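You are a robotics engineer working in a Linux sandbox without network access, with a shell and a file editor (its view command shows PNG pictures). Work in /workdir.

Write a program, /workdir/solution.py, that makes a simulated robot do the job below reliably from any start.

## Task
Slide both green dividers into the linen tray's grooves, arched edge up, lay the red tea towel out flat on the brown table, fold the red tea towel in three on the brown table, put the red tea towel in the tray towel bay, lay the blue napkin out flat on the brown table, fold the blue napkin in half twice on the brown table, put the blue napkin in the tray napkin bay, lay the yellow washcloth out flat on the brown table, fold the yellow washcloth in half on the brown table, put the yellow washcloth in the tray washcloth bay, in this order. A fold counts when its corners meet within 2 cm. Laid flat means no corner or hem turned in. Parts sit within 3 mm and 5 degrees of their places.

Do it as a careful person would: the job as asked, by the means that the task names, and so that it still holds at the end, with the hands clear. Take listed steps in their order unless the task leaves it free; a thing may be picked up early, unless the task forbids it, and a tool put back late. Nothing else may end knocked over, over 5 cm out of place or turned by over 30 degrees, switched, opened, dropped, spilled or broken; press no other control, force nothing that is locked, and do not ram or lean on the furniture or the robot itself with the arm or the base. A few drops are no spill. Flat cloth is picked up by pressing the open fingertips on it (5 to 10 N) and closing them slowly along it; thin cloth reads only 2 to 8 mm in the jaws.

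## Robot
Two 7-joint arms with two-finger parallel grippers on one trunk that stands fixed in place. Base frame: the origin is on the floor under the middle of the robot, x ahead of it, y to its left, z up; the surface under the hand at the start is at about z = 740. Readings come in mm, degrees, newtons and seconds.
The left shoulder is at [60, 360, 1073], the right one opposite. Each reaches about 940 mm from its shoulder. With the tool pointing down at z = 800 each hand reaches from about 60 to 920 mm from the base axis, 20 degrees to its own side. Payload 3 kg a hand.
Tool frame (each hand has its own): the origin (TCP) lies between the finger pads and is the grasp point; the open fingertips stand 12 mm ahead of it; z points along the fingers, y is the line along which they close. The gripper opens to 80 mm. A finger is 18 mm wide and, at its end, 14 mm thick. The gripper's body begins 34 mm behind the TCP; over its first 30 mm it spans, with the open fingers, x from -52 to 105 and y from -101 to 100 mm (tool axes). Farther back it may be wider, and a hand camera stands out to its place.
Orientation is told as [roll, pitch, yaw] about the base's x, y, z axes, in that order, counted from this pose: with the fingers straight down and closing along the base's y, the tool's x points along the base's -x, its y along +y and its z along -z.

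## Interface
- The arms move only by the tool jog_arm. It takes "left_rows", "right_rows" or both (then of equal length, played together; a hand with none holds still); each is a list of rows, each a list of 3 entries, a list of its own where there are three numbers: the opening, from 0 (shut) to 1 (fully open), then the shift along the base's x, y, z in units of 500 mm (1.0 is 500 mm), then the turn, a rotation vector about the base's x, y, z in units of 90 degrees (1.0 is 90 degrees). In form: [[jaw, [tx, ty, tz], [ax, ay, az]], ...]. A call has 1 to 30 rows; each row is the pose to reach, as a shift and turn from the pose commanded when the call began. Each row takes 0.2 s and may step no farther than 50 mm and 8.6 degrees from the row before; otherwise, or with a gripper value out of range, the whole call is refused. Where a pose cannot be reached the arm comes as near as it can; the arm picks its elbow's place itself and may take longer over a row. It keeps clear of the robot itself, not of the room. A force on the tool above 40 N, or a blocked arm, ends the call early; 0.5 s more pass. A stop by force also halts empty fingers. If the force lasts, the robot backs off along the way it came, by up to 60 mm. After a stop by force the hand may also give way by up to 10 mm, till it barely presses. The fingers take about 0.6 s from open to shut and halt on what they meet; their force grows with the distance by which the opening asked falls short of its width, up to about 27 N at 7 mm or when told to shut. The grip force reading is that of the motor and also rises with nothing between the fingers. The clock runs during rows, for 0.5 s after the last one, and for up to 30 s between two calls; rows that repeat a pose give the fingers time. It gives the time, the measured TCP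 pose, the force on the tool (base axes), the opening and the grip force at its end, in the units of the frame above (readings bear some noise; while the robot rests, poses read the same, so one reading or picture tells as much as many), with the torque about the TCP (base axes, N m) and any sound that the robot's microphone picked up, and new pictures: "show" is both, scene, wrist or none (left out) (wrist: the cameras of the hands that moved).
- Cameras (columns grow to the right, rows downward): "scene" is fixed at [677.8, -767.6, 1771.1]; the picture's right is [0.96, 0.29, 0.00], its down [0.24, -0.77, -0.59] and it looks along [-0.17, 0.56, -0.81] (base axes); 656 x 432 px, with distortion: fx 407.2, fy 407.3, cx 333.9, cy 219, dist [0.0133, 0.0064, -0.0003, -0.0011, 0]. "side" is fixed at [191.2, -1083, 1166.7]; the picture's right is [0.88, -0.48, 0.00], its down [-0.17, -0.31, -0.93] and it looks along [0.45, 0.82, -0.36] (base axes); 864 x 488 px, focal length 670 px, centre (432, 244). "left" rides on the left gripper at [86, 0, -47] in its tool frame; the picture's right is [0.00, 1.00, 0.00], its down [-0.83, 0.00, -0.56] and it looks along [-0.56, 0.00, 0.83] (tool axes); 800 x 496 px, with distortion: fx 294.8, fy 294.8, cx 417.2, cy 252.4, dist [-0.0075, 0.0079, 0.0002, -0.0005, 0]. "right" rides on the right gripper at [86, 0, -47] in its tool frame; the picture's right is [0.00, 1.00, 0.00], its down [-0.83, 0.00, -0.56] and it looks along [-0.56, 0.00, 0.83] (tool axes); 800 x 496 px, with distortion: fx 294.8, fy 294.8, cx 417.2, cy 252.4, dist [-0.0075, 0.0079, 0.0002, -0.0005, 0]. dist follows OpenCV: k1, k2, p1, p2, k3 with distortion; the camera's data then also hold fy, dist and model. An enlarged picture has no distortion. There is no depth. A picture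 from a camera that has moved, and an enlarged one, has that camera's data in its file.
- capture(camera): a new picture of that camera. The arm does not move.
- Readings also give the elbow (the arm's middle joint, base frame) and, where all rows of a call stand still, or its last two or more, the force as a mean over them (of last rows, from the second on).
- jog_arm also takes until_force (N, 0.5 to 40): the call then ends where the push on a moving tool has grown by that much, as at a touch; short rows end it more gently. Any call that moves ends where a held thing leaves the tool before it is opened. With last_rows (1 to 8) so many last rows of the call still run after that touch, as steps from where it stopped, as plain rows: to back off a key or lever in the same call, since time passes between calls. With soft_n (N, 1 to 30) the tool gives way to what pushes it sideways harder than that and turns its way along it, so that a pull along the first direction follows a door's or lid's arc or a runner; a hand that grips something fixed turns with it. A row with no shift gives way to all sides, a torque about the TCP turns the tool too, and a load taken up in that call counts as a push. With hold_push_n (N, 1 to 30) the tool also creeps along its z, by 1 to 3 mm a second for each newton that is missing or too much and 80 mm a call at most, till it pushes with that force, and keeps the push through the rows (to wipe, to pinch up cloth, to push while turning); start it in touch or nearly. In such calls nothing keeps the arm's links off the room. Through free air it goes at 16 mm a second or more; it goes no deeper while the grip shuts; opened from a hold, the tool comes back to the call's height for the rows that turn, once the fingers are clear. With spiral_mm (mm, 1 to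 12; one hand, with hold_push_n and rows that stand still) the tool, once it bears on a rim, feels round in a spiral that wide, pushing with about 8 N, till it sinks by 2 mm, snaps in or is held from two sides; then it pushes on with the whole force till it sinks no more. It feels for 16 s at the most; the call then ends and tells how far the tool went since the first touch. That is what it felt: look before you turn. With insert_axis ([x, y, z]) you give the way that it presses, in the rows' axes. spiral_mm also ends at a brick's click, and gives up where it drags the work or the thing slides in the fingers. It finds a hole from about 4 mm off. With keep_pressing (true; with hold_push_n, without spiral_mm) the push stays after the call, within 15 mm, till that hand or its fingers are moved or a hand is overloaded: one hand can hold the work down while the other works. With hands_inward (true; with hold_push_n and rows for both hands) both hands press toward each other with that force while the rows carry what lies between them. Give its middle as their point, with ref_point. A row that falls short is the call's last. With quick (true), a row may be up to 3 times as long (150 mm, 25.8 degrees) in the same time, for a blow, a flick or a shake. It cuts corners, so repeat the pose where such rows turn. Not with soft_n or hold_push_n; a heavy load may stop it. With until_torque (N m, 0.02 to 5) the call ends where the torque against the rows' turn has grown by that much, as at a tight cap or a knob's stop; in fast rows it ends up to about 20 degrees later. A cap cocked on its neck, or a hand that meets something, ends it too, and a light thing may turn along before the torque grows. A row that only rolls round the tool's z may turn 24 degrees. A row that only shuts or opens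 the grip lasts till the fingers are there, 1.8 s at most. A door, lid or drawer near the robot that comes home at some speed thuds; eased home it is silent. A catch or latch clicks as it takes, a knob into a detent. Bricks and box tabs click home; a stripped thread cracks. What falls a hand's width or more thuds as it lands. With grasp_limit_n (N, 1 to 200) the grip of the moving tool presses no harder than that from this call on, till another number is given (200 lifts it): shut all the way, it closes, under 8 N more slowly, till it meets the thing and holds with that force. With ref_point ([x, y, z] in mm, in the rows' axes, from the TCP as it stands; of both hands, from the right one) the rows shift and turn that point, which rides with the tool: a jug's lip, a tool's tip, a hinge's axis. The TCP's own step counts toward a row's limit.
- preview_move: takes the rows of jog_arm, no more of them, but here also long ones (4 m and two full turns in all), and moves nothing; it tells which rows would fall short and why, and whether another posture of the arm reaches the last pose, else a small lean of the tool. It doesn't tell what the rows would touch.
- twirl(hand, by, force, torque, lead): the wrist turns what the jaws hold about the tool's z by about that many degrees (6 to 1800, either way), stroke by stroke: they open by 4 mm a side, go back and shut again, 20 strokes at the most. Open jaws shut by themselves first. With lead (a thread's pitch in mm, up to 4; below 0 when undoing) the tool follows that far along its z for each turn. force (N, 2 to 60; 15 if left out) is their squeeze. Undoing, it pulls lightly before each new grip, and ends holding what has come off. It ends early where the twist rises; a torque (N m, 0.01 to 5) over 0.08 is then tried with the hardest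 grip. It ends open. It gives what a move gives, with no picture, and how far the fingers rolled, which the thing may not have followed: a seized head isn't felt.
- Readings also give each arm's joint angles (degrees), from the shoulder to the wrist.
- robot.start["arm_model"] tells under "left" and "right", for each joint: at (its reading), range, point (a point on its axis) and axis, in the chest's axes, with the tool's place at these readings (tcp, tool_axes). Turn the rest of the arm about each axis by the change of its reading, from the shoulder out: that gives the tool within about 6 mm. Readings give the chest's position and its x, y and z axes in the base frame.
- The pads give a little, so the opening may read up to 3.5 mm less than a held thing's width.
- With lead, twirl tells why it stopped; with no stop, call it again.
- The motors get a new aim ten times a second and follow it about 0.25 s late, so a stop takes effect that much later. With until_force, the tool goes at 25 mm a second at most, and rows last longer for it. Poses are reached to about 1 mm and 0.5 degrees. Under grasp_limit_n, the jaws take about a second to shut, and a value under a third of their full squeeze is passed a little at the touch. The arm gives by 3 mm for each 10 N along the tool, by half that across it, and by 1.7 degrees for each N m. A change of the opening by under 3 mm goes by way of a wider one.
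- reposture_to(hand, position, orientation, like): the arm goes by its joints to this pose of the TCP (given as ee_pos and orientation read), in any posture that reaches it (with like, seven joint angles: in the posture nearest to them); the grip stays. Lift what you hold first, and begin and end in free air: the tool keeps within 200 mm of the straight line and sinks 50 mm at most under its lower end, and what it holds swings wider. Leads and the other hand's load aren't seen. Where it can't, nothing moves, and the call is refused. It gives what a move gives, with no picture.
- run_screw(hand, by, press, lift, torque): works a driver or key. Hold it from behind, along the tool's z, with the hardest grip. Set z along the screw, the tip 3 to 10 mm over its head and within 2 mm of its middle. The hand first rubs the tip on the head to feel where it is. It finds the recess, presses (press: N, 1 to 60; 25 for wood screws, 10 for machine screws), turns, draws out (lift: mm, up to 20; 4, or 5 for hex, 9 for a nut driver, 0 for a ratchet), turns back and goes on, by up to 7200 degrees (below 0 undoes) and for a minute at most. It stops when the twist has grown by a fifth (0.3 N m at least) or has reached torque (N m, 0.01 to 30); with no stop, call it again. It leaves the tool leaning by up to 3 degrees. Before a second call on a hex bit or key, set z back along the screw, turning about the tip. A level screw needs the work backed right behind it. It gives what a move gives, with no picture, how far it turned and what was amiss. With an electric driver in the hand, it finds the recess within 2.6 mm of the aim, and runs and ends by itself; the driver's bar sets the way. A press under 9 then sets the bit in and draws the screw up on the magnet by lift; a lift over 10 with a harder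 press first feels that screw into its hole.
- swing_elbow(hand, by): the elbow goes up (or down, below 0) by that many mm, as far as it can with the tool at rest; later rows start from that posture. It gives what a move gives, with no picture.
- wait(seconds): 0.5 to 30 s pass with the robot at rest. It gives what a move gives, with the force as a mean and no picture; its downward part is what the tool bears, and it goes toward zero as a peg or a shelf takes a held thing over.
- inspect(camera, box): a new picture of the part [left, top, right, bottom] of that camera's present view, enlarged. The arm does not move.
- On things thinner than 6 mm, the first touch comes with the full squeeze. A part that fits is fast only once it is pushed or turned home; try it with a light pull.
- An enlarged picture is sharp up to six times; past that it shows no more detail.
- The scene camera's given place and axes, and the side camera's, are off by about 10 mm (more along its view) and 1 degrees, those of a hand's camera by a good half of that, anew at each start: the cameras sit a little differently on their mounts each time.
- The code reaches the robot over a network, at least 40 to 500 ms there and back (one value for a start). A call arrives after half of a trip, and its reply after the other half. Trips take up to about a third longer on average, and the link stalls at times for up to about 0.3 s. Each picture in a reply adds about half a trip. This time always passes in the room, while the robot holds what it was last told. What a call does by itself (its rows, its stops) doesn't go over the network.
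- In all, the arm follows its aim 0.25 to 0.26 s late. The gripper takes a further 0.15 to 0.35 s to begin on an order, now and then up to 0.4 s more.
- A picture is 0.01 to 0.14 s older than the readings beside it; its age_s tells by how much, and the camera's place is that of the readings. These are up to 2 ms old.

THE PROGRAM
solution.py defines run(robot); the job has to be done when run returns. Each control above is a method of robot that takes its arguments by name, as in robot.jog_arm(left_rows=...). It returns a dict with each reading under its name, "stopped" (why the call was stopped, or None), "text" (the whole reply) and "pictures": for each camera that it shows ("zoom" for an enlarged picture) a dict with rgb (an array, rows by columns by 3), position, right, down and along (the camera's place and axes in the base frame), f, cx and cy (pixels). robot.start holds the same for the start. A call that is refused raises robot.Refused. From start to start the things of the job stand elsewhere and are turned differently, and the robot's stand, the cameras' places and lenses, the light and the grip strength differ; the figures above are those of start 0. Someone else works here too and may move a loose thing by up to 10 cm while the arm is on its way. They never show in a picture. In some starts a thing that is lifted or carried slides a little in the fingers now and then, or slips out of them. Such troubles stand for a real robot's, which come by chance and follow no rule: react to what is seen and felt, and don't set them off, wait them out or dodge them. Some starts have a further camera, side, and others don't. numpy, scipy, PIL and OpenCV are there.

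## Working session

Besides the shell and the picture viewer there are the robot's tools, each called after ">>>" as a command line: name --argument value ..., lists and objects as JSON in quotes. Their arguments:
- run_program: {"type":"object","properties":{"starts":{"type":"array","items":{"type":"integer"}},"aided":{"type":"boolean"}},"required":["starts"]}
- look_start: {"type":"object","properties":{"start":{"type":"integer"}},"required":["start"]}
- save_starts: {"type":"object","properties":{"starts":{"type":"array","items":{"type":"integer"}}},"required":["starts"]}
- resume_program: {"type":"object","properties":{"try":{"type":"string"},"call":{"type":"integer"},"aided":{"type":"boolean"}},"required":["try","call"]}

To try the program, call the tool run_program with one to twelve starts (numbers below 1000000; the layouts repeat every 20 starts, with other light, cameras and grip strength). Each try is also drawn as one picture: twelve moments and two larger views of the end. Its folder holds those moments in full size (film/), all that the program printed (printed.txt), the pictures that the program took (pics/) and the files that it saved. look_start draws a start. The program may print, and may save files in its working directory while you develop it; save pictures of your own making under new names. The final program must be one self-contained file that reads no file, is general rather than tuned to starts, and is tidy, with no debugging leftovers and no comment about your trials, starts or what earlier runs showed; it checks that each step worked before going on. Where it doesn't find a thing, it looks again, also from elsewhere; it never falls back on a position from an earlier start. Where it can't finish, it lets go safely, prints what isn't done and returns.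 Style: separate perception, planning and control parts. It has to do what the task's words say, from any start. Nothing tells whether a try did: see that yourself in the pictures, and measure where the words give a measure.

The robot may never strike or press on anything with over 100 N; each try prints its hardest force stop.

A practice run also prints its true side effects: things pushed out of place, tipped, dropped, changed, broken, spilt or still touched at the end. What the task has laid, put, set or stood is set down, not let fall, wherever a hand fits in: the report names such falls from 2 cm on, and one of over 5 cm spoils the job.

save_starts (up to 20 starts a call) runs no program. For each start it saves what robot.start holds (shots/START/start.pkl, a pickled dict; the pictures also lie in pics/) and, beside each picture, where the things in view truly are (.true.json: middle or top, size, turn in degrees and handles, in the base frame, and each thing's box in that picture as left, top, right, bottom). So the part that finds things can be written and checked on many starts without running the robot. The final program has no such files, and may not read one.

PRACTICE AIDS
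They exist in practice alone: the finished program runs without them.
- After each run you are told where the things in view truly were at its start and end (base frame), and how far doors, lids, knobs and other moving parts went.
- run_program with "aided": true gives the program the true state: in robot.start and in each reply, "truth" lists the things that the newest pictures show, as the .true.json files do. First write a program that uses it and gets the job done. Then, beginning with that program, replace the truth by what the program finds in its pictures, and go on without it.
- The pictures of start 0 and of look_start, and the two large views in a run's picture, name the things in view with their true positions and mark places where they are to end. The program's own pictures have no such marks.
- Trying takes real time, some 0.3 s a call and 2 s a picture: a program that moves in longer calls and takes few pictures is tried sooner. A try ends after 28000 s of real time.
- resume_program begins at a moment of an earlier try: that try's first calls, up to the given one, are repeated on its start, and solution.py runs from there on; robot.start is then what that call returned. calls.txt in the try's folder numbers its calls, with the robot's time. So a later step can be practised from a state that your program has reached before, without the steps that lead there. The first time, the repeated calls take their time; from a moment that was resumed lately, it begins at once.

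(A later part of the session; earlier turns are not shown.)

>>> run_program --starts '[0,1,2,3,4,5,6,7,8,9,10,11]' --aided true

```text
start 0: the program ran to its end; ended at 861 s after 309 calls; force stops 1, the hardest at 40 N; side effects: none; picture: runs/022_start0/film.png
truly, at the start (base frame, mm): tray divider middle [779.0, -143.0, 771.0], turned 1.0 degrees; tray divider middle [827.0, -142.0, 771.0], turned 1.0 degrees; red tea towel middle [449.0, 341.0, 761.0]; brown table top [655.0, -60.0, 740.0], turned 90.0 degrees; tray towel bay top [434.0, -480.0, 748.0], turned 90.0 degrees; blue napkin middle [675.0, 374.0, 756.0]; tray napkin bay top [625.0, -480.0, 748.0], turned 90.0 degrees; yellow washcloth middle [716.0, 123.0, 758.0]; tray washcloth bay top [817.0, -480.0, 748.0], turned 90.0 degrees; slotted rest middle [803.0, -142.0, 750.0], turned -89.0 degrees; linen tray middle [625.0, -480.0, 762.0], turned 0.0 degrees
truly, at the end (base frame, mm): tray divider middle [724.0, -480.0, 774.0], turned 0.0 degrees; tray divider middle [528.0, -479.0, 774.0], turned 0.0 degrees; red tea towel middle [574.0, 109.0, 741.0]; brown table top [655.0, -60.0, 740.0], turned 90.0 degrees; tray towel bay top [434.0, -479.0, 748.0], turned 90.0 degrees; blue napkin middle [716.0, 512.0, 759.0]; tray napkin bay top [625.0, -480.0, 748.0], turned 90.0 degrees; yellow washcloth middle [443.0, 483.0, 761.0]; tray washcloth bay top [817.0, -480.0, 748.0], turned 90.0 degrees; slotted rest middle [805.0, -142.0, 750.0], turned -89.0 degrees
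   o=L.flatten(c,shake=attempt>0); LAST['two']=False
  File "solution.py", line 2015, in _w
    r=g(*a,**k); after(r,*a,**k); return r
  File "solution.py", line 1871, in flatten
    raise Unfinished(f"the {cloth.name} would not lie flat")
<run_path>.Unfinished: the red tea towel would not lie flat

start 1: the program ran to its end; ended at 880 s after 336 calls; force stops 0; side effects: none; picture: runs/022_start1/film.png
truly, at the start (base frame, mm): tray divider middle [652.0, -155.0, 771.0], turned 9.0 degrees; tray divider middle [699.0, -147.0, 771.0], turned 9.0 degrees; red tea towel middle [449.0, 341.0, 761.0]; brown table top [655.0, -60.0, 740.0], turned 90.0 degrees; tray towel bay top [434.0, -480.0, 748.0], turned 90.0 degrees; blue napkin middle [675.0, 374.0, 756.0]; tray napkin bay top [625.0, -480.0, 748.0], turned 90.0 degrees; yellow washcloth middle [716.0, 123.0, 758.0]; tray washcloth bay top [817.0, -480.0, 748.0], turned 90.0 degrees; slotted rest middle [675.0, -151.0, 750.0], turned -81.0 degrees; linen tray middle [625.0, -480.0, 762.0], turned 0.0 degrees
truly, at the end (base frame, mm): tray divider middle [724.0, -480.0, 774.0], turned 0.0 degrees; tray divider middle [528.0, -481.0, 774.0], turned 0.0 degrees; red tea towel middle [470.0, 503.0, 761.0]; brown table top [655.0, -60.0, 740.0], turned 90.0 degrees; tray towel bay top [434.0, -480.0, 748.0], turned 90.0 degrees; blue napkin middle [587.0, 176.0, 744.0]; tray napkin bay top [625.0, -480.0, 748.0], turned 90.0 degrees; yellow washcloth middle [723.0, 499.0, 761.0]; tray washcloth bay top [817.0, -480.0, 748.0], turned 90.0 degrees; slotted rest middle [676.0, -151.0, 750.0], turned -81.0 degrees

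    o=L.flatten(c,shake=attempt>0); LAST['two']=False
  File "solution.py", line 2015, in _w
    r=g(*a,**k); after(r,*a,**k); return r
  File "solution.py", line 1871, in flatten
    raise Unfinished(f"the {cloth.name} would not lie flat")
<run_path>.Unfinished: the blue napkin would not lie flat

start 2: the program ran to its end; ended at 923 s after 397 calls; force stops 0; side effects: none; picture: runs/022_start2/film.png
truly, at the start (base frame, mm): tray divider middle [682.0, -152.0, 771.0], turned 24.0 degrees; tray divider middle [726.0, -133.0, 771.0], turned 24.0 degrees; red tea towel middle [449.0, 341.0, 761.0]; brown table top [655.0, -60.0, 740.0], turned 90.0 degrees; tray towel bay top [434.0, -480.0, 748.0], turned 90.0 degrees; blue napkin middle [675.0, 374.0, 756.0]; tray napkin bay top [625.0, -480.0, 748.0], turned 90.0 degrees; yellow washcloth middle [716.0, 123.0, 758.0]; tray washcloth bay top [817.0, -480.0, 748.0], turned 90.0 degrees; slotted rest middle [704.0, -142.0, 750.0], turned -66.0 degrees; linen tray middle [625.0, -480.0, 762.0], turned 0.0 degrees
truly, at the end (base frame, mm): tray divider middle [724.0, -481.0, 774.0], turned 0.0 degrees; tray divider middle [527.0, -481.0, 774.0], turned 0.0 degrees; red tea towel middle [479.0, 71.0, 759.0]; brown table top [655.0, -60.0, 740.0], turned 90.0 degrees; tray towel bay top [434.0, -480.0, 748.0], turned 90.0 degrees; blue napkin middle [710.0, 508.0, 758.0]; tray napkin bay top [625.0, -480.0, 748.0], turned 90.0 degrees; yellow washcloth middle [454.0, 469.0, 760.0]; tray washcloth bay top [817.0, -480.0, 748.0], turned 90.0 degrees; linen tray middle [625.0, -480.0, 762.0], turned 0.0 degrees
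   o=L.flatten(c,shake=attempt>0); LAST['two']=False
  File "solution.py", line 2015, in _w
    r=g(*a,**k); after(r,*a,**k); return r
  File "solution.py", line 1871, in flatten
    raise Unfinished(f"the {cloth.name} would not lie flat")
<run_path>.Unfinished: the red tea towel would not lie flat

start 3: the program ran to its end; ended at 901 s after 365 calls; force stops 0; side effects: none; picture: runs/022_start3/film.png
truly, at the start (base frame, mm): tray divider middle [644.0, -118.0, 771.0], turned 0.0 degrees; tray divider middle [692.0, -118.0, 771.0], turned 0.0 degrees; red tea towel middle [449.0, 340.0, 761.0]; brown table top [655.0, -60.0, 740.0], turned 90.0 degrees; tray towel bay top [434.0, -480.0, 748.0], turned 90.0 degrees; blue napkin middle [675.0, 374.0, 756.0]; tray napkin bay top [625.0, -480.0, 748.0], turned 90.0 degrees; yellow washcloth middle [716.0, 122.0, 758.0]; tray washcloth bay top [817.0, -480.0, 748.0], turned 90.0 degrees; slotted rest middle [668.0, -118.0, 750.0], turned -90.0 degrees; linen tray middle [625.0, -480.0, 762.0], turned 0.0 degrees
truly, at the end (base frame, mm): tray divider middle [724.0, -481.0, 774.0], turned 0.0 degrees; tray divider middle [528.0, -480.0, 774.0], turned 180.0 degrees; red tea towel middle [610.0, 394.0, 754.0]; brown table top [655.0, -60.0, 740.0], turned 90.0 degrees; tray towel bay top [434.0, -480.0, 748.0], turned 90.0 degrees; blue napkin middle [497.0, 166.0, 742.0]; tray napkin bay top [625.0, -480.0, 748.0], turned 90.0 degrees; yellow washcloth middle [716.0, 485.0, 758.0]; tray washcloth bay top [817.0, -480.0, 748.0], turned 90.0 degrees; slotted rest middle [670.0, -118.0, 750.0], turned -90.0 degrees

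    o=L.flatten(c,shake=attempt>0); LAST['two']=False
  File "solution.py", line 2015, in _w
    r=g(*a,**k); after(r,*a,**k); return r
  File "solution.py", line 1871, in flatten
    raise Unfinished(f"the {cloth.name} would not lie flat")
<run_path>.Unfinished: the blue napkin would not lie flat

start 4: the program ran to its end; ended at 873 s after 294 calls; force stops 0; side effects: none; picture: runs/022_start4/film.png
truly, at the start (base frame, mm): tray divider middle [728.0, -74.0, 771.0], turned -1.0 degrees; tray divider middle [776.0, -75.0, 771.0], turned -1.0 degrees; red tea towel middle [399.0, 390.0, 761.0]; brown table top [605.0, -10.0, 740.0], turned 90.0 degrees; tray towel bay top [384.0, -430.0, 748.0], turned 90.0 degrees; blue napkin middle [625.0, 424.0, 756.0]; tray napkin bay top [575.0, -430.0, 748.0], turned 90.0 degrees; yellow washcloth middle [666.0, 172.0, 758.0]; tray washcloth bay top [767.0, -430.0, 748.0], turned 90.0 degrees; linen tray middle [575.0, -430.0, 762.0], turned 0.0 degrees; slotted rest middle [752.0, -75.0, 750.0], turned -91.0 degrees
truly, at the end (base frame, mm): tray divider middle [673.0, -431.0, 774.0], turned 0.0 degrees; tray divider middle [478.0, -431.0, 774.0], turned 0.0 degrees; red tea towel middle [372.0, 215.0, 751.0]; brown table top [605.0, -10.0, 740.0], turned 90.0 degrees; tray towel bay top [384.0, -430.0, 748.0], turned 90.0 degrees; blue napkin middle [662.0, 561.0, 759.0]; tray napkin bay top [575.0, -430.0, 748.0], turned 90.0 degrees; yellow washcloth middle [406.0, 542.0, 762.0]; tray washcloth bay top [767.0, -430.0, 748.0], turned 90.0 degrees; linen tray middle [575.0, -430.0, 762.0], turned 0.0 degrees
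   o=L.flatten(c,shake=attempt>0); LAST['two']=False
  File "solution.py", line 2015, in _w
    r=g(*a,**k); after(r,*a,**k); return r
  File "solution.py", line 1871, in flatten
    raise Unfinished(f"the {cloth.name} would not lie flat")
<run_path>.Unfinished: the red tea towel would not lie flat

start 5: the program ran to its end; ended at 874 s after 353 calls; force stops 0; side effects: none; picture: runs/022_start5/film.png
truly, at the start (base frame, mm): tray divider middle [786.0, -131.0, 771.0], turned 2.0 degrees; tray divider middle [834.0, -129.0, 771.0], turned 2.0 degrees; red tea towel middle [449.0, 340.0, 761.0]; brown table top [655.0, -60.0, 740.0], turned 90.0 degrees; tray towel bay top [434.0, -480.0, 748.0], turned 90.0 degrees; blue napkin middle [675.0, 374.0, 756.0]; tray napkin bay top [625.0, -480.0, 748.0], turned 90.0 degrees; yellow washcloth middle [716.0, 122.0, 758.0]; tray washcloth bay top [817.0, -480.0, 748.0], turned 90.0 degrees; linen tray middle [625.0, -480.0, 762.0], turned 0.0 degrees; slotted rest middle [810.0, -130.0, 750.0], turned -88.0 degrees
truly, at the end (base frame, mm): tray divider middle [724.0, -481.0, 774.0], turned 0.0 degrees; tray divider middle [528.0, -481.0, 774.0], turned 0.0 degrees; red tea towel middle [471.0, 471.0, 759.0]; brown table top [655.0, -60.0, 740.0], turned 90.0 degrees; tray towel bay top [434.0, -480.0, 748.0], turned 90.0 degrees; blue napkin middle [546.0, 195.0, 742.0]; tray napkin bay top [625.0, -480.0, 748.0], turned 90.0 degrees; yellow washcloth middle [723.0, 487.0, 763.0]; tray washcloth bay top [817.0, -480.0, 748.0], turned 90.0 degrees; linen tray middle [625.0, -480.0, 762.0], turned 0.0 degrees

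    o=L.flatten(c,shake=attempt>0); LAST['two']=False
  File "solution.py", line 2015, in _w
    r=g(*a,**k); after(r,*a,**k); return r
  File "solution.py", line 1871, in flatten
    raise Unfinished(f"the {cloth.name} would not lie flat")
<run_path>.Unfinished: the blue napkin would not lie flat

start 6: the program ran to its end; ended at 894 s after 378 calls; force stops 0; side effects: none; picture: runs/022_start6/film.png
truly, at the start (base frame, mm): tray divider middle [775.0, -142.0, 771.0], turned 16.0 degrees; tray divider middle [821.0, -129.0, 771.0], turned 16.0 degrees; red tea towel middle [449.0, 341.0, 761.0]; brown table top [655.0, -60.0, 740.0], turned 90.0 degrees; tray towel bay top [434.0, -480.0, 748.0], turned 90.0 degrees; blue napkin middle [675.0, 374.0, 756.0]; tray napkin bay top [625.0, -480.0, 748.0], turned 90.0 degrees; yellow washcloth middle [716.0, 123.0, 758.0]; tray washcloth bay top [817.0, -480.0, 748.0], turned 90.0 degrees; slotted rest middle [798.0, -136.0, 750.0], turned -74.0 degrees; linen tray middle [625.0, -480.0, 762.0], turned 0.0 degrees
truly, at the end (base frame, mm): tray divider middle [528.0, -480.0, 774.0], turned 0.0 degrees; tray divider middle [724.0, -480.0, 774.0], turned 0.0 degrees; red tea towel middle [464.0, 453.0, 758.0]; brown table top [655.0, -60.0, 740.0], turned 90.0 degrees; tray towel bay top [434.0, -480.0, 748.0], turned 90.0 degrees; blue napkin middle [501.0, 148.0, 742.0]; tray napkin bay top [625.0, -480.0, 748.0], turned 90.0 degrees; yellow washcloth middle [716.0, 495.0, 761.0]; tray washcloth bay top [817.0, -480.0, 748.0], turned 90.0 degrees; slotted rest middle [786.0, -140.0, 750.0], turned -73.0 degrees

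    o=L.flatten(c,shake=attempt>0); LAST['two']=False
  File "solution.py", line 2015, in _w
    r=g(*a,**k); after(r,*a,**k); return r
  File "solution.py", line 1871, in flatten
    raise Unfinished(f"the {cloth.name} would not lie flat")
<run_path>.Unfinished: the blue napkin would not lie flat

start 7: the program ran to its end; ended at 891 s after 331 calls; force stops 0; side effects: none; picture: runs/022_start7/film.png
truly, at the start (base frame, mm): tray divider middle [790.0, -138.0, 771.0], turned 7.0 degrees; tray divider middle [838.0, -132.0, 771.0], turned 7.0 degrees; red tea towel middle [449.0, 341.0, 761.0]; brown table top [655.0, -60.0, 740.0], turned 90.0 degrees; tray towel bay top [434.0, -480.0, 748.0], turned 90.0 degrees; blue napkin middle [675.0, 374.0, 756.0]; tray napkin bay top [625.0, -480.0, 748.0], turned 90.0 degrees; yellow washcloth middle [716.0, 123.0, 758.0]; tray washcloth bay top [817.0, -480.0, 748.0], turned 90.0 degrees; linen tray middle [625.0, -480.0, 762.0], turned 0.0 degrees; slotted rest middle [814.0, -135.0, 750.0], turned -83.0 degrees
truly, at the end (base frame, mm): tray divider middle [724.0, -480.0, 774.0], turned 0.0 degrees; tray divider middle [528.0, -479.0, 774.0], turned 0.0 degrees; red tea towel middle [475.0, 502.0, 759.0]; brown table top [655.0, -60.0, 740.0], turned 90.0 degrees; tray towel bay top [434.0, -480.0, 748.0], turned 90.0 degrees; blue napkin middle [557.0, 214.0, 742.0]; tray napkin bay top [625.0, -480.0, 748.0], turned 90.0 degrees; yellow washcloth middle [720.0, 504.0, 762.0]; tray washcloth bay top [817.0, -480.0, 748.0], turned 90.0 degrees; slotted rest middle [816.0, -134.0, 750.0], turned -84.0 degrees

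    o=L.flatten(c,shake=attempt>0); LAST['two']=False
  File "solution.py", line 2015, in _w
    r=g(*a,**k); after(r,*a,**k); return r
  File "solution.py", line 1871, in flatten
    raise Unfinished(f"the {cloth.name} would not lie flat")
<run_path>.Unfinished: the blue napkin would not lie flat

start 8: the program ran to its end; ended at 904 s after 375 calls; force stops 0; side effects: none; picture: runs/022_start8/film.png
truly, at the start (base frame, mm): tray divider middle [615.0, -160.0, 771.0], turned 20.0 degrees; tray divider middle [661.0, -144.0, 771.0], turned 20.0 degrees; red tea towel middle [449.0, 340.0, 761.0]; brown table top [655.0, -60.0, 740.0], turned 90.0 degrees; tray towel bay top [434.0, -480.0, 748.0], turned 90.0 degrees; blue napkin middle [675.0, 374.0, 756.0]; tray napkin bay top [625.0, -480.0, 748.0], turned 90.0 degrees; yellow washcloth middle [716.0, 122.0, 758.0]; tray washcloth bay top [817.0, -480.0, 748.0], turned 90.0 degrees; slotted rest middle [638.0, -152.0, 750.0], turned -70.0 degrees; linen tray middle [625.0, -480.0, 762.0], turned 0.0 degrees
truly, at the end (base frame, mm): tray divider middle [724.0, -481.0, 774.0], turned 0.0 degrees; tray divider middle [528.0, -480.0, 774.0], turned 0.0 degrees; red tea towel middle [574.0, 126.0, 742.0]; brown table top [655.0, -60.0, 740.0], turned 90.0 degrees; tray towel bay top [434.0, -480.0, 748.0], turned 90.0 degrees; blue napkin middle [710.0, 511.0, 759.0]; tray napkin bay top [625.0, -480.0, 748.0], turned 90.0 degrees; yellow washcloth middle [454.0, 473.0, 760.0]; tray washcloth bay top [817.0, -480.0, 748.0], turned 90.0 degrees; slotted rest middle [658.0, -164.0, 750.0], turned -81.0 degrees
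   o=L.flatten(c,shake=attempt>0); LAST['two']=False
  File "solution.py", line 2015, in _w
    r=g(*a,**k); after(r,*a,**k); return r
  File "solution.py", line 1871, in flatten
    raise Unfinished(f"the {cloth.name} would not lie flat")
<run_path>.Unfinished: the red tea towel would not lie flat

start 9: the program ran to its end; ended at 872 s after 308 calls; force stops 0; side effects: none; picture: runs/022_start9/film.png
truly, at the start (base frame, mm): tray divider middle [700.0, -126.0, 771.0], turned -20.0 degrees; tray divider middle [745.0, -143.0, 771.0], turned -20.0 degrees; red tea towel middle [449.0, 341.0, 761.0]; brown table top [655.0, -60.0, 740.0], turned 90.0 degrees; tray towel bay top [434.0, -480.0, 748.0], turned 90.0 degrees; blue napkin middle [675.0, 374.0, 756.0]; tray napkin bay top [625.0, -480.0, 748.0], turned 90.0 degrees; yellow washcloth middle [716.0, 123.0, 758.0]; tray washcloth bay top [817.0, -480.0, 748.0], turned 90.0 degrees; slotted rest middle [722.0, -135.0, 750.0], turned -110.0 degrees
truly, at the end (base frame, mm): tray divider middle [724.0, -480.0, 774.0], turned 0.0 degrees; tray divider middle [527.0, -480.0, 774.0], turned 0.0 degrees; red tea towel middle [455.0, 474.0, 759.0]; brown table top [655.0, -60.0, 740.0], turned 90.0 degrees; tray towel bay top [434.0, -480.0, 748.0], turned 90.0 degrees; blue napkin middle [496.0, 157.0, 742.0]; tray napkin bay top [625.0, -480.0, 748.0], turned 90.0 degrees; yellow washcloth middle [719.0, 497.0, 759.0]; tray washcloth bay top [817.0, -480.0, 748.0], turned 90.0 degrees; slotted rest middle [721.0, -134.0, 750.0], turned -110.0 degrees

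    o=L.flatten(c,shake=attempt>0); LAST['two']=False
  File "solution.py", line 2015, in _w
    r=g(*a,**k); after(r,*a,**k); return r
  File "solution.py", line 1871, in flatten
    raise Unfinished(f"the {cloth.name} would not lie flat")
<run_path>.Unfinished: the blue napkin would not lie flat

start 10: the program ran to its end; ended at 889 s after 375 calls; force stops 0; side effects: none; picture: runs/022_start10/film.png
truly, at the start (base frame, mm): tray divider middle [765.0, -152.0, 771.0], turned -9.0 degrees; tray divider middle [812.0, -159.0, 771.0], turned -9.0 degrees; red tea towel middle [449.0, 340.0, 761.0]; brown table top [655.0, -60.0, 740.0], turned 90.0 degrees; tray towel bay top [434.0, -480.0, 748.0], turned 90.0 degrees; blue napkin middle [675.0, 374.0, 756.0]; tray napkin bay top [625.0, -480.0, 748.0], turned 90.0 degrees; yellow washcloth middle [716.0, 122.0, 758.0]; tray washcloth bay top [817.0, -480.0, 748.0], turned 90.0 degrees; linen tray middle [625.0, -480.0, 762.0], turned 0.0 degrees; slotted rest middle [789.0, -156.0, 750.0], turned -99.0 degrees
truly, at the end (base frame, mm): tray divider middle [724.0, -480.0, 774.0], turned 0.0 degrees; tray divider middle [527.0, -481.0, 774.0], turned 0.0 degrees; red tea towel middle [564.0, 124.0, 742.0]; brown table top [655.0, -60.0, 740.0], turned 90.0 degrees; tray towel bay top [434.0, -480.0, 748.0], turned 90.0 degrees; blue napkin middle [714.0, 523.0, 758.0]; tray napkin bay top [625.0, -480.0, 748.0], turned 90.0 degrees; yellow washcloth middle [453.0, 496.0, 759.0]; tray washcloth bay top [817.0, -480.0, 748.0], turned 90.0 degrees; slotted rest middle [787.0, -156.0, 750.0], turned -99.0 degrees
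   o=L.flatten(c,shake=attempt>0); LAST['two']=False
  File "solution.py", line 2015, in _w
    r=g(*a,**k); after(r,*a,**k); return r
  File "solution.py", line 1871, in flatten
    raise Unfinished(f"the {cloth.name} would not lie flat")
<run_path>.Unfinished: the red tea towel would not lie flat

start 11: the program ran to its end; ended at 866 s after 345 calls; force stops 0; side effects: none; picture: runs/022_start11/film.png
truly, at the start (base frame, mm): tray divider middle [762.0, -142.0, 771.0], turned 16.0 degrees; tray divider middle [808.0, -129.0, 771.0], turned 16.0 degrees; red tea towel middle [449.0, 341.0, 761.0]; brown table top [655.0, -60.0, 740.0], turned 90.0 degrees; tray towel bay top [434.0, -480.0, 748.0], turned 90.0 degrees; blue napkin middle [675.0, 374.0, 756.0]; tray napkin bay top [625.0, -480.0, 748.0], turned 90.0 degrees; yellow washcloth middle [716.0, 123.0, 758.0]; tray washcloth bay top [817.0, -480.0, 748.0], turned 90.0 degrees; slotted rest middle [785.0, -136.0, 750.0], turned -74.0 degrees; linen tray middle [625.0, -480.0, 762.0], turned 0.0 degrees
truly, at the end (base frame, mm): tray divider middle [724.0, -480.0, 774.0], turned 0.0 degrees; tray divider middle [528.0, -480.0, 774.0], turned 0.0 degrees; red tea towel middle [464.0, 498.0, 758.0]; brown table top [655.0, -60.0, 740.0], turned 90.0 degrees; tray towel bay top [434.0, -480.0, 748.0], turned 90.0 degrees; blue napkin middle [501.0, 166.0, 742.0]; tray napkin bay top [626.0, -480.0, 748.0], turned 90.0 degrees; yellow washcloth middle [717.0, 492.0, 760.0]; tray washcloth bay top [817.0, -480.0, 748.0], turned 90.0 degrees; slotted rest middle [785.0, -135.0, 750.0], turned -74.0 degrees

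    o=L.flatten(c,shake=attempt>0); LAST['two']=False
  File "solution.py", line 2015, in _w
    r=g(*a,**k); after(r,*a,**k); return r
  File "solution.py", line 1871, in flatten
    raise Unfinished(f"the {cloth.name} would not lie flat")
<run_path>.Unfinished: the blue napkin would not lie flat
```

```bash
cd /workdir; sed -i "s/(drape|lay_in|BAY/(mid|drape|lay_in|BAY/; s/re.sub(r'\\\\\[.\*','',l\[5:\])/(l[5:] if l[5:7]=='T ' else re.sub(r'\\\\[.*','',l[5:]))/" dev/ev.py; python3 dev/ev.py 022 0 1 2 3 4 5 6 7 8 9 10 11
```

```text
0: b39 sh r20 T y42 sh r39 S r69 SX[2.4,0.0] r69 T r49 S r63 S r100 ![174] S r100 S r100 S r101 S ![220]force r52 S r100 S r100 S r100 S r100 S r101 S <ed: the red tea towel would not lie flat> t=860.6
1: r21 sh b39 T y41 sh b52 S b60 S b99 {FLAT 292 280 289 285 c4 b6 t=299} {VAR 8 10} F[2.2,2.3] b52 {FOLD 2 Y 144 296 145 297 c3 b2 t=344} F[2.4,1.9] b35 {FOLD 4 N 251 125 141 231 c47 b22 t=393} b35 T b41 T b58 T b42 ref S b67 S b98 S b101 S b102 {FLAT 297 293 289 288 c6 b7 t=693} {VAR 0 18} F[1.8,2.4] b52 {FOLD 2 N 150 295 144 297 c16 b17 t=739} b52 T b29 T b37 T b53 S <shed: the blue napkin would not lie flat> t=880.1
2: b38 ![73] sh r20 T y40 sh r43 S r62 SX[0.1,2.2] r59 S r96 S r98 S r98 S r100 {FLAT 256 411 254 409 c6 b5 t=493} F[2.3,2.6] r34 {FOLD 3 Y 261 134 257 141 c8 b8 t=544} ![206] trial {T rE [8.8, 3.4] [7.6, 3.6]} r34 {R Y 261 136 252 143 c10 b11} ![221] trial {T rF [4.1, 3.1] [3.8, 3.1]} r37 {R Y 259 148 253 152 c12 b10} trial {T rA [5.2, 3.8] [4.9, 3.8]} r37 {R N 259 149 254 155 c10 b9} ![250] trial {T rD [4.5, 8.1] [4.3, 3.3]} r38 {R N 262 155 249 158 c11 b10} trial {T rH [5.1, 3.2] [5.3, 3.2]} r39 {R N 262 160 254 156 c10 b9} trial {T rB [7.5, 3.9] [4.3, 3.6]} r39 {R N 259 159 264 158 c15 b10} ![293] trial {T rG [5.2, 3.5] [5.1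, 3.4]} r40 {R N 261 159 261 162 c9 b9} trial {T rC [4.9, 3.7] [4.7, 3.6]} r40 {R N 262 162 257 162 c10 b12} G[4.0,3.3] {BAY 262 164 256 158 c10 b10 } sh {STOW N A t=922} <ed: the red tea towel would not lie flat> t=922
3: r20 sh b29 T y41 sh b48 S b87 S b102 {FLAT 292 290 297 288 c6 b8 t=477} {VAR 14 0} F[2.4,2.3] b53 {FOLD 2 Y 145 302 148 293 c13 b12 t=533} F[2.1,3.0] b27 {FOLD 4 Y 152 152 146 149 c8 b8 t=590} trial {T bE [3.2] [2.8]} b28 {R N 162 166 134 155 c11 b11} trial {T bB [2.0] [2.0]} b26 {R N 129 191 111 196 c12 b13} b26 T b30 T b39 ref S b97 S b101 ![346] S <shed: the blue napkin would not lie flat> t=901.1
4: b39 sh r20 T y41 sh r38 T r50 T r35 SX[0.0,2.1] r34 S r53 TXNone r53 T r42 T r41 S r58 S r48 TX[0.0] r48 T r39 S r60 S r28 T r38 TX[0.0] r38 T <ed: the red tea towel would not lie flat> t=872.9
5: r20 sh b39 T y42 sh b53 S b67 S b101 {FLAT 287 291 294 291 c3 b4 t=367} {VAR 10 6} F[2.0,2.2] b52 {FOLD 2 Y 146 297 146 297 c3 b4 t=414} F[3.5,3.6] b28 {FOLD 4 Y 150 156 148 149 c7 b6 t=471} ![210] ![211] trial {T bA [3.2] [3.2]} b27 {R Y 153 154 146 142 c7 b7} trial {T bD [2.9] [2.7]} b28 {R N 150 172 144 145 c5 b5} b28 T b40 T b53 S b78 S b100 S b99 S b100 {FLAT 296 278 289 293 c5 b4 t=827} {VAR 12 0} F[1.7,1.6] b55 {FOLD 2 N 154 300 159 288 c9 b8 t=873} <shed: the blue napkin would not lie flat> t=873
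6: r20 sh b40 T y42 sh b49 S b93 S b100 S b103 S b103 {FLAT 301 292 290 290 c6 b5 t=638} {VAR 12 0} FX[0.0,1.9] b98 {FOLD 2 N 275 281 294 298 c10 b11 t=675} b99 T b30 T b57 S b68 T b47 S b56 S <shed: the blue napkin would not lie flat> t=894.1
7: r21 sh b39 T y41 sh b51 S ![109]block b34 T b44 S b99 S b98 {FLAT 295 277 291 282 c4 b5 t=382} {VAR 8 10} F[2.1,2.0] b52 {FOLD 2 N 146 311 148 287 c16 b15 t=425} b53 T b35 T b42 T b56 S b82 S b101 S b102 S b103 S b102 S b103 {FLAT 296 291 293 292 c5 b6 t=791} {VAR 0 18} F[2.2,2.2] b54 {FOLD 2 Y 148 297 150 298 c4 b4 t=837} FX[7.9,0.0] b50 {FOLD 4 N 149 300 144 274 c10 b10 t=881} <shed: the blue napkin would not lie flat> t=891.3
8: b38 ![101] sh r20 T y40 sh r43 S r67 S r98 S r99 {FLAT 255 410 252 406 c6 b6 t=409} F[2.5,2.1] r35 {FOLD 3 Y 258 136 259 144 c8 b9 t=457} trial {T rA [11.4, 3.4] [10.2, 3.3]} r36 {R Y 255 142 260 146 c4 b13} trial {T rD [8.5, 4.4] [7.5, 4.3]} r38 {R N 263 150 256 160 c8 b8} trial {T rH [4.7, 4.5] [4.7, 4.5]} r39 {R N 265 157 254 163 c8 b12} ![236] trial {T rB [10.7, 9.3] [10.2, 3.0]} r40 {R N 255 157 270 167 c7 b10} r40 T r31 T r39 S r43 TX[0.0] r43 TX[0.1] r42 TX[0.0] r42 T r34 S r60 S <ed: the red tea towel would not lie flat> t=904.2
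9: r20 sh b39 T y41 sh b32 ref SX[2.3,0.2] b30 S b70 S b103 {FLAT 290 293 296 292 c5 b5 t=366} {VAR 14 0} F[2.2,2.2] b53 {FOLD 2 Y 147 303 148 295 c13 b13 t=414} F[1.8,2.0] b35 {FOLD 4 N 255 123 149 222 c36 b20 t=464} b35 T b25 T b55 S b53 S b101 S b100 S b102 S b103 S b100 S <shed: the blue napkin would not lie flat> t=871.5
10: b39 sh r20 T y41 sh r37 S r68 S r99 S r100 {FLAT 258 413 255 409 c6 b5 t=418} F[2.8,3.2] r36 {FOLD 3 Y 263 138 259 147 c13 b13 t=469} trial {T rE [11.4, 11.8] [10.8, 10.9]} r36 {R N 257 137 266 155 c12 b16} trial {T rF [7.3, 3.4] [6.2, 3.5]} r38 {R N 263 145 264 157 c12 b11} trial {T rA [4.0, 8.1] [4.0, 4.2]} r38 {R N 262 149 267 158 c13 b11} trial {T rD [4.6, 8.6] [4.4, 4.7]} r38 {R N 269 146 259 160 c15 b13} ![251] trial {T rH [9.2, 4.5] [4.5, 4.4]} r39 {R N 271 153 259 162 c14 b12} trial {T rB [8.7, 11.9] [3.8, 11.5]} r40 {R N 263 154 268 167 c15 b16} r40 T r35 T r50 S r40 S r93 S <ed: the red tea towel would not lie flat> t=888.6
11: r20 sh b39 T y41 sh b48 ref SX[0.0,2.3] b49 TX[0.0] b49 TX[0.0] b51 T b41 T b48 S b67 S b100 S b100 {FLAT 296 293 285 282 c6 b7 t=499} {VAR 10 6} F[2.4,2.1] b51 {FOLD 2 Y 144 288 148 294 c2 b3 t=547} F[1.7,2.2] b36 {FOLD 4 N 270 127 137 248 c64 b27 t=598} b36 T b35 ref S b56 T b62 ref S ![291] b22 T b43 S b67 S <shed: the blue napkin would not lie flat> t=865.9
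```

```bash
cd /workdir; ls; ls src dev runs | head -120; wc -l src/*.py; ls runs/022_start0 | head -150
```

```text
__pycache__
dev
log.txt
pics
runs
shots
solution.py
src
start0
v
dev:
band.py
build.sh
cal2.py
cal_test.py
cl.py
col.py
crop.py
dbg2.py
dc.py
debug.py
dry.py
dv.py
e.sh
e1.py
e2.py
e3.py
e4.py
e5.py
e6.py
ed.py
ev.py
ev.sh
folds.py
keys.py
lib0.py
lib1.py
mont.py
mounts.pkl
per1.py
pick.py
sheet.py
src_013
src_015
src_017
src_019
summ.py
t.py
w.py
x1.py
x2.py
x3.py
x4.py
x5.py
x6.py
x7.py
x8.py
x9.py

runs:
002_start0
003_start1
003_start12
003_start13
003_start2
003_start4
003_start8
004_start0
004_start10
004_start11
004_start5
004_start6
004_start7
005_start0
005_start10
005_start11
005_start15
005_start16
005_start17
005_start19
005_start2
005_start5
005_start6
005_start7
005_start9
006_start5
007_start0
007_start10
007_start13
007_start16
007_start18
007_start2
007_start4
007_start5
007_start6
007_start7
007_start8
007_start9
008_start0
008_start1
008_start11
008_start12
008_start14
008_start15
008_start17
008_start19
008_start3
008_start7
008_start8
008_start9
009_start0
009_start1
009_start10
009_start11
009_start2
009_start3
009_start4
009_start5
009_start6
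009_start7
009_start8
009_start9
010_start0
010_start1
010_start10
010_start11
010_start2
010_start3
010_start4
010_start5
  119 src/a_base.py
  141 src/b_camera.py
  214 src/c_rigid.py
  159 src/d_cloth.py
  185 src/e_plan.py
  312 src/f_cloth_plan.py
  155 src/g_arms.py
   73 src/h_scene.py
  188 src/i_dividers.py
  268 src/j_cloth.py
  149 src/k_linen.py
   20 src/z_job.py
 1983 total
calls.txt
film
film.png
log.txt
o070b.jpg
o080r.jpg
o091y.jpg
o101r.jpg
o116r.jpg
o128r.jpg
o139r.jpg
o154r.jpg
o169r.jpg
o184r.jpg
o199r.jpg
o213r.jpg
o228r.jpg
o243r.jpg
o257r.jpg
o271r.jpg
o285r.jpg
o299r.jpg
p070.pkl
p080.pkl
p091.pkl
p101.pkl
p116.pkl
p128.pkl
p139.pkl
p154.pkl
p169.pkl
p184.pkl
p199.pkl
p213.pkl
p228.pkl
p243.pkl
p257.pkl
p271.pkl
p285.pkl
p299.pkl
pics
printed.txt
solution.py
```

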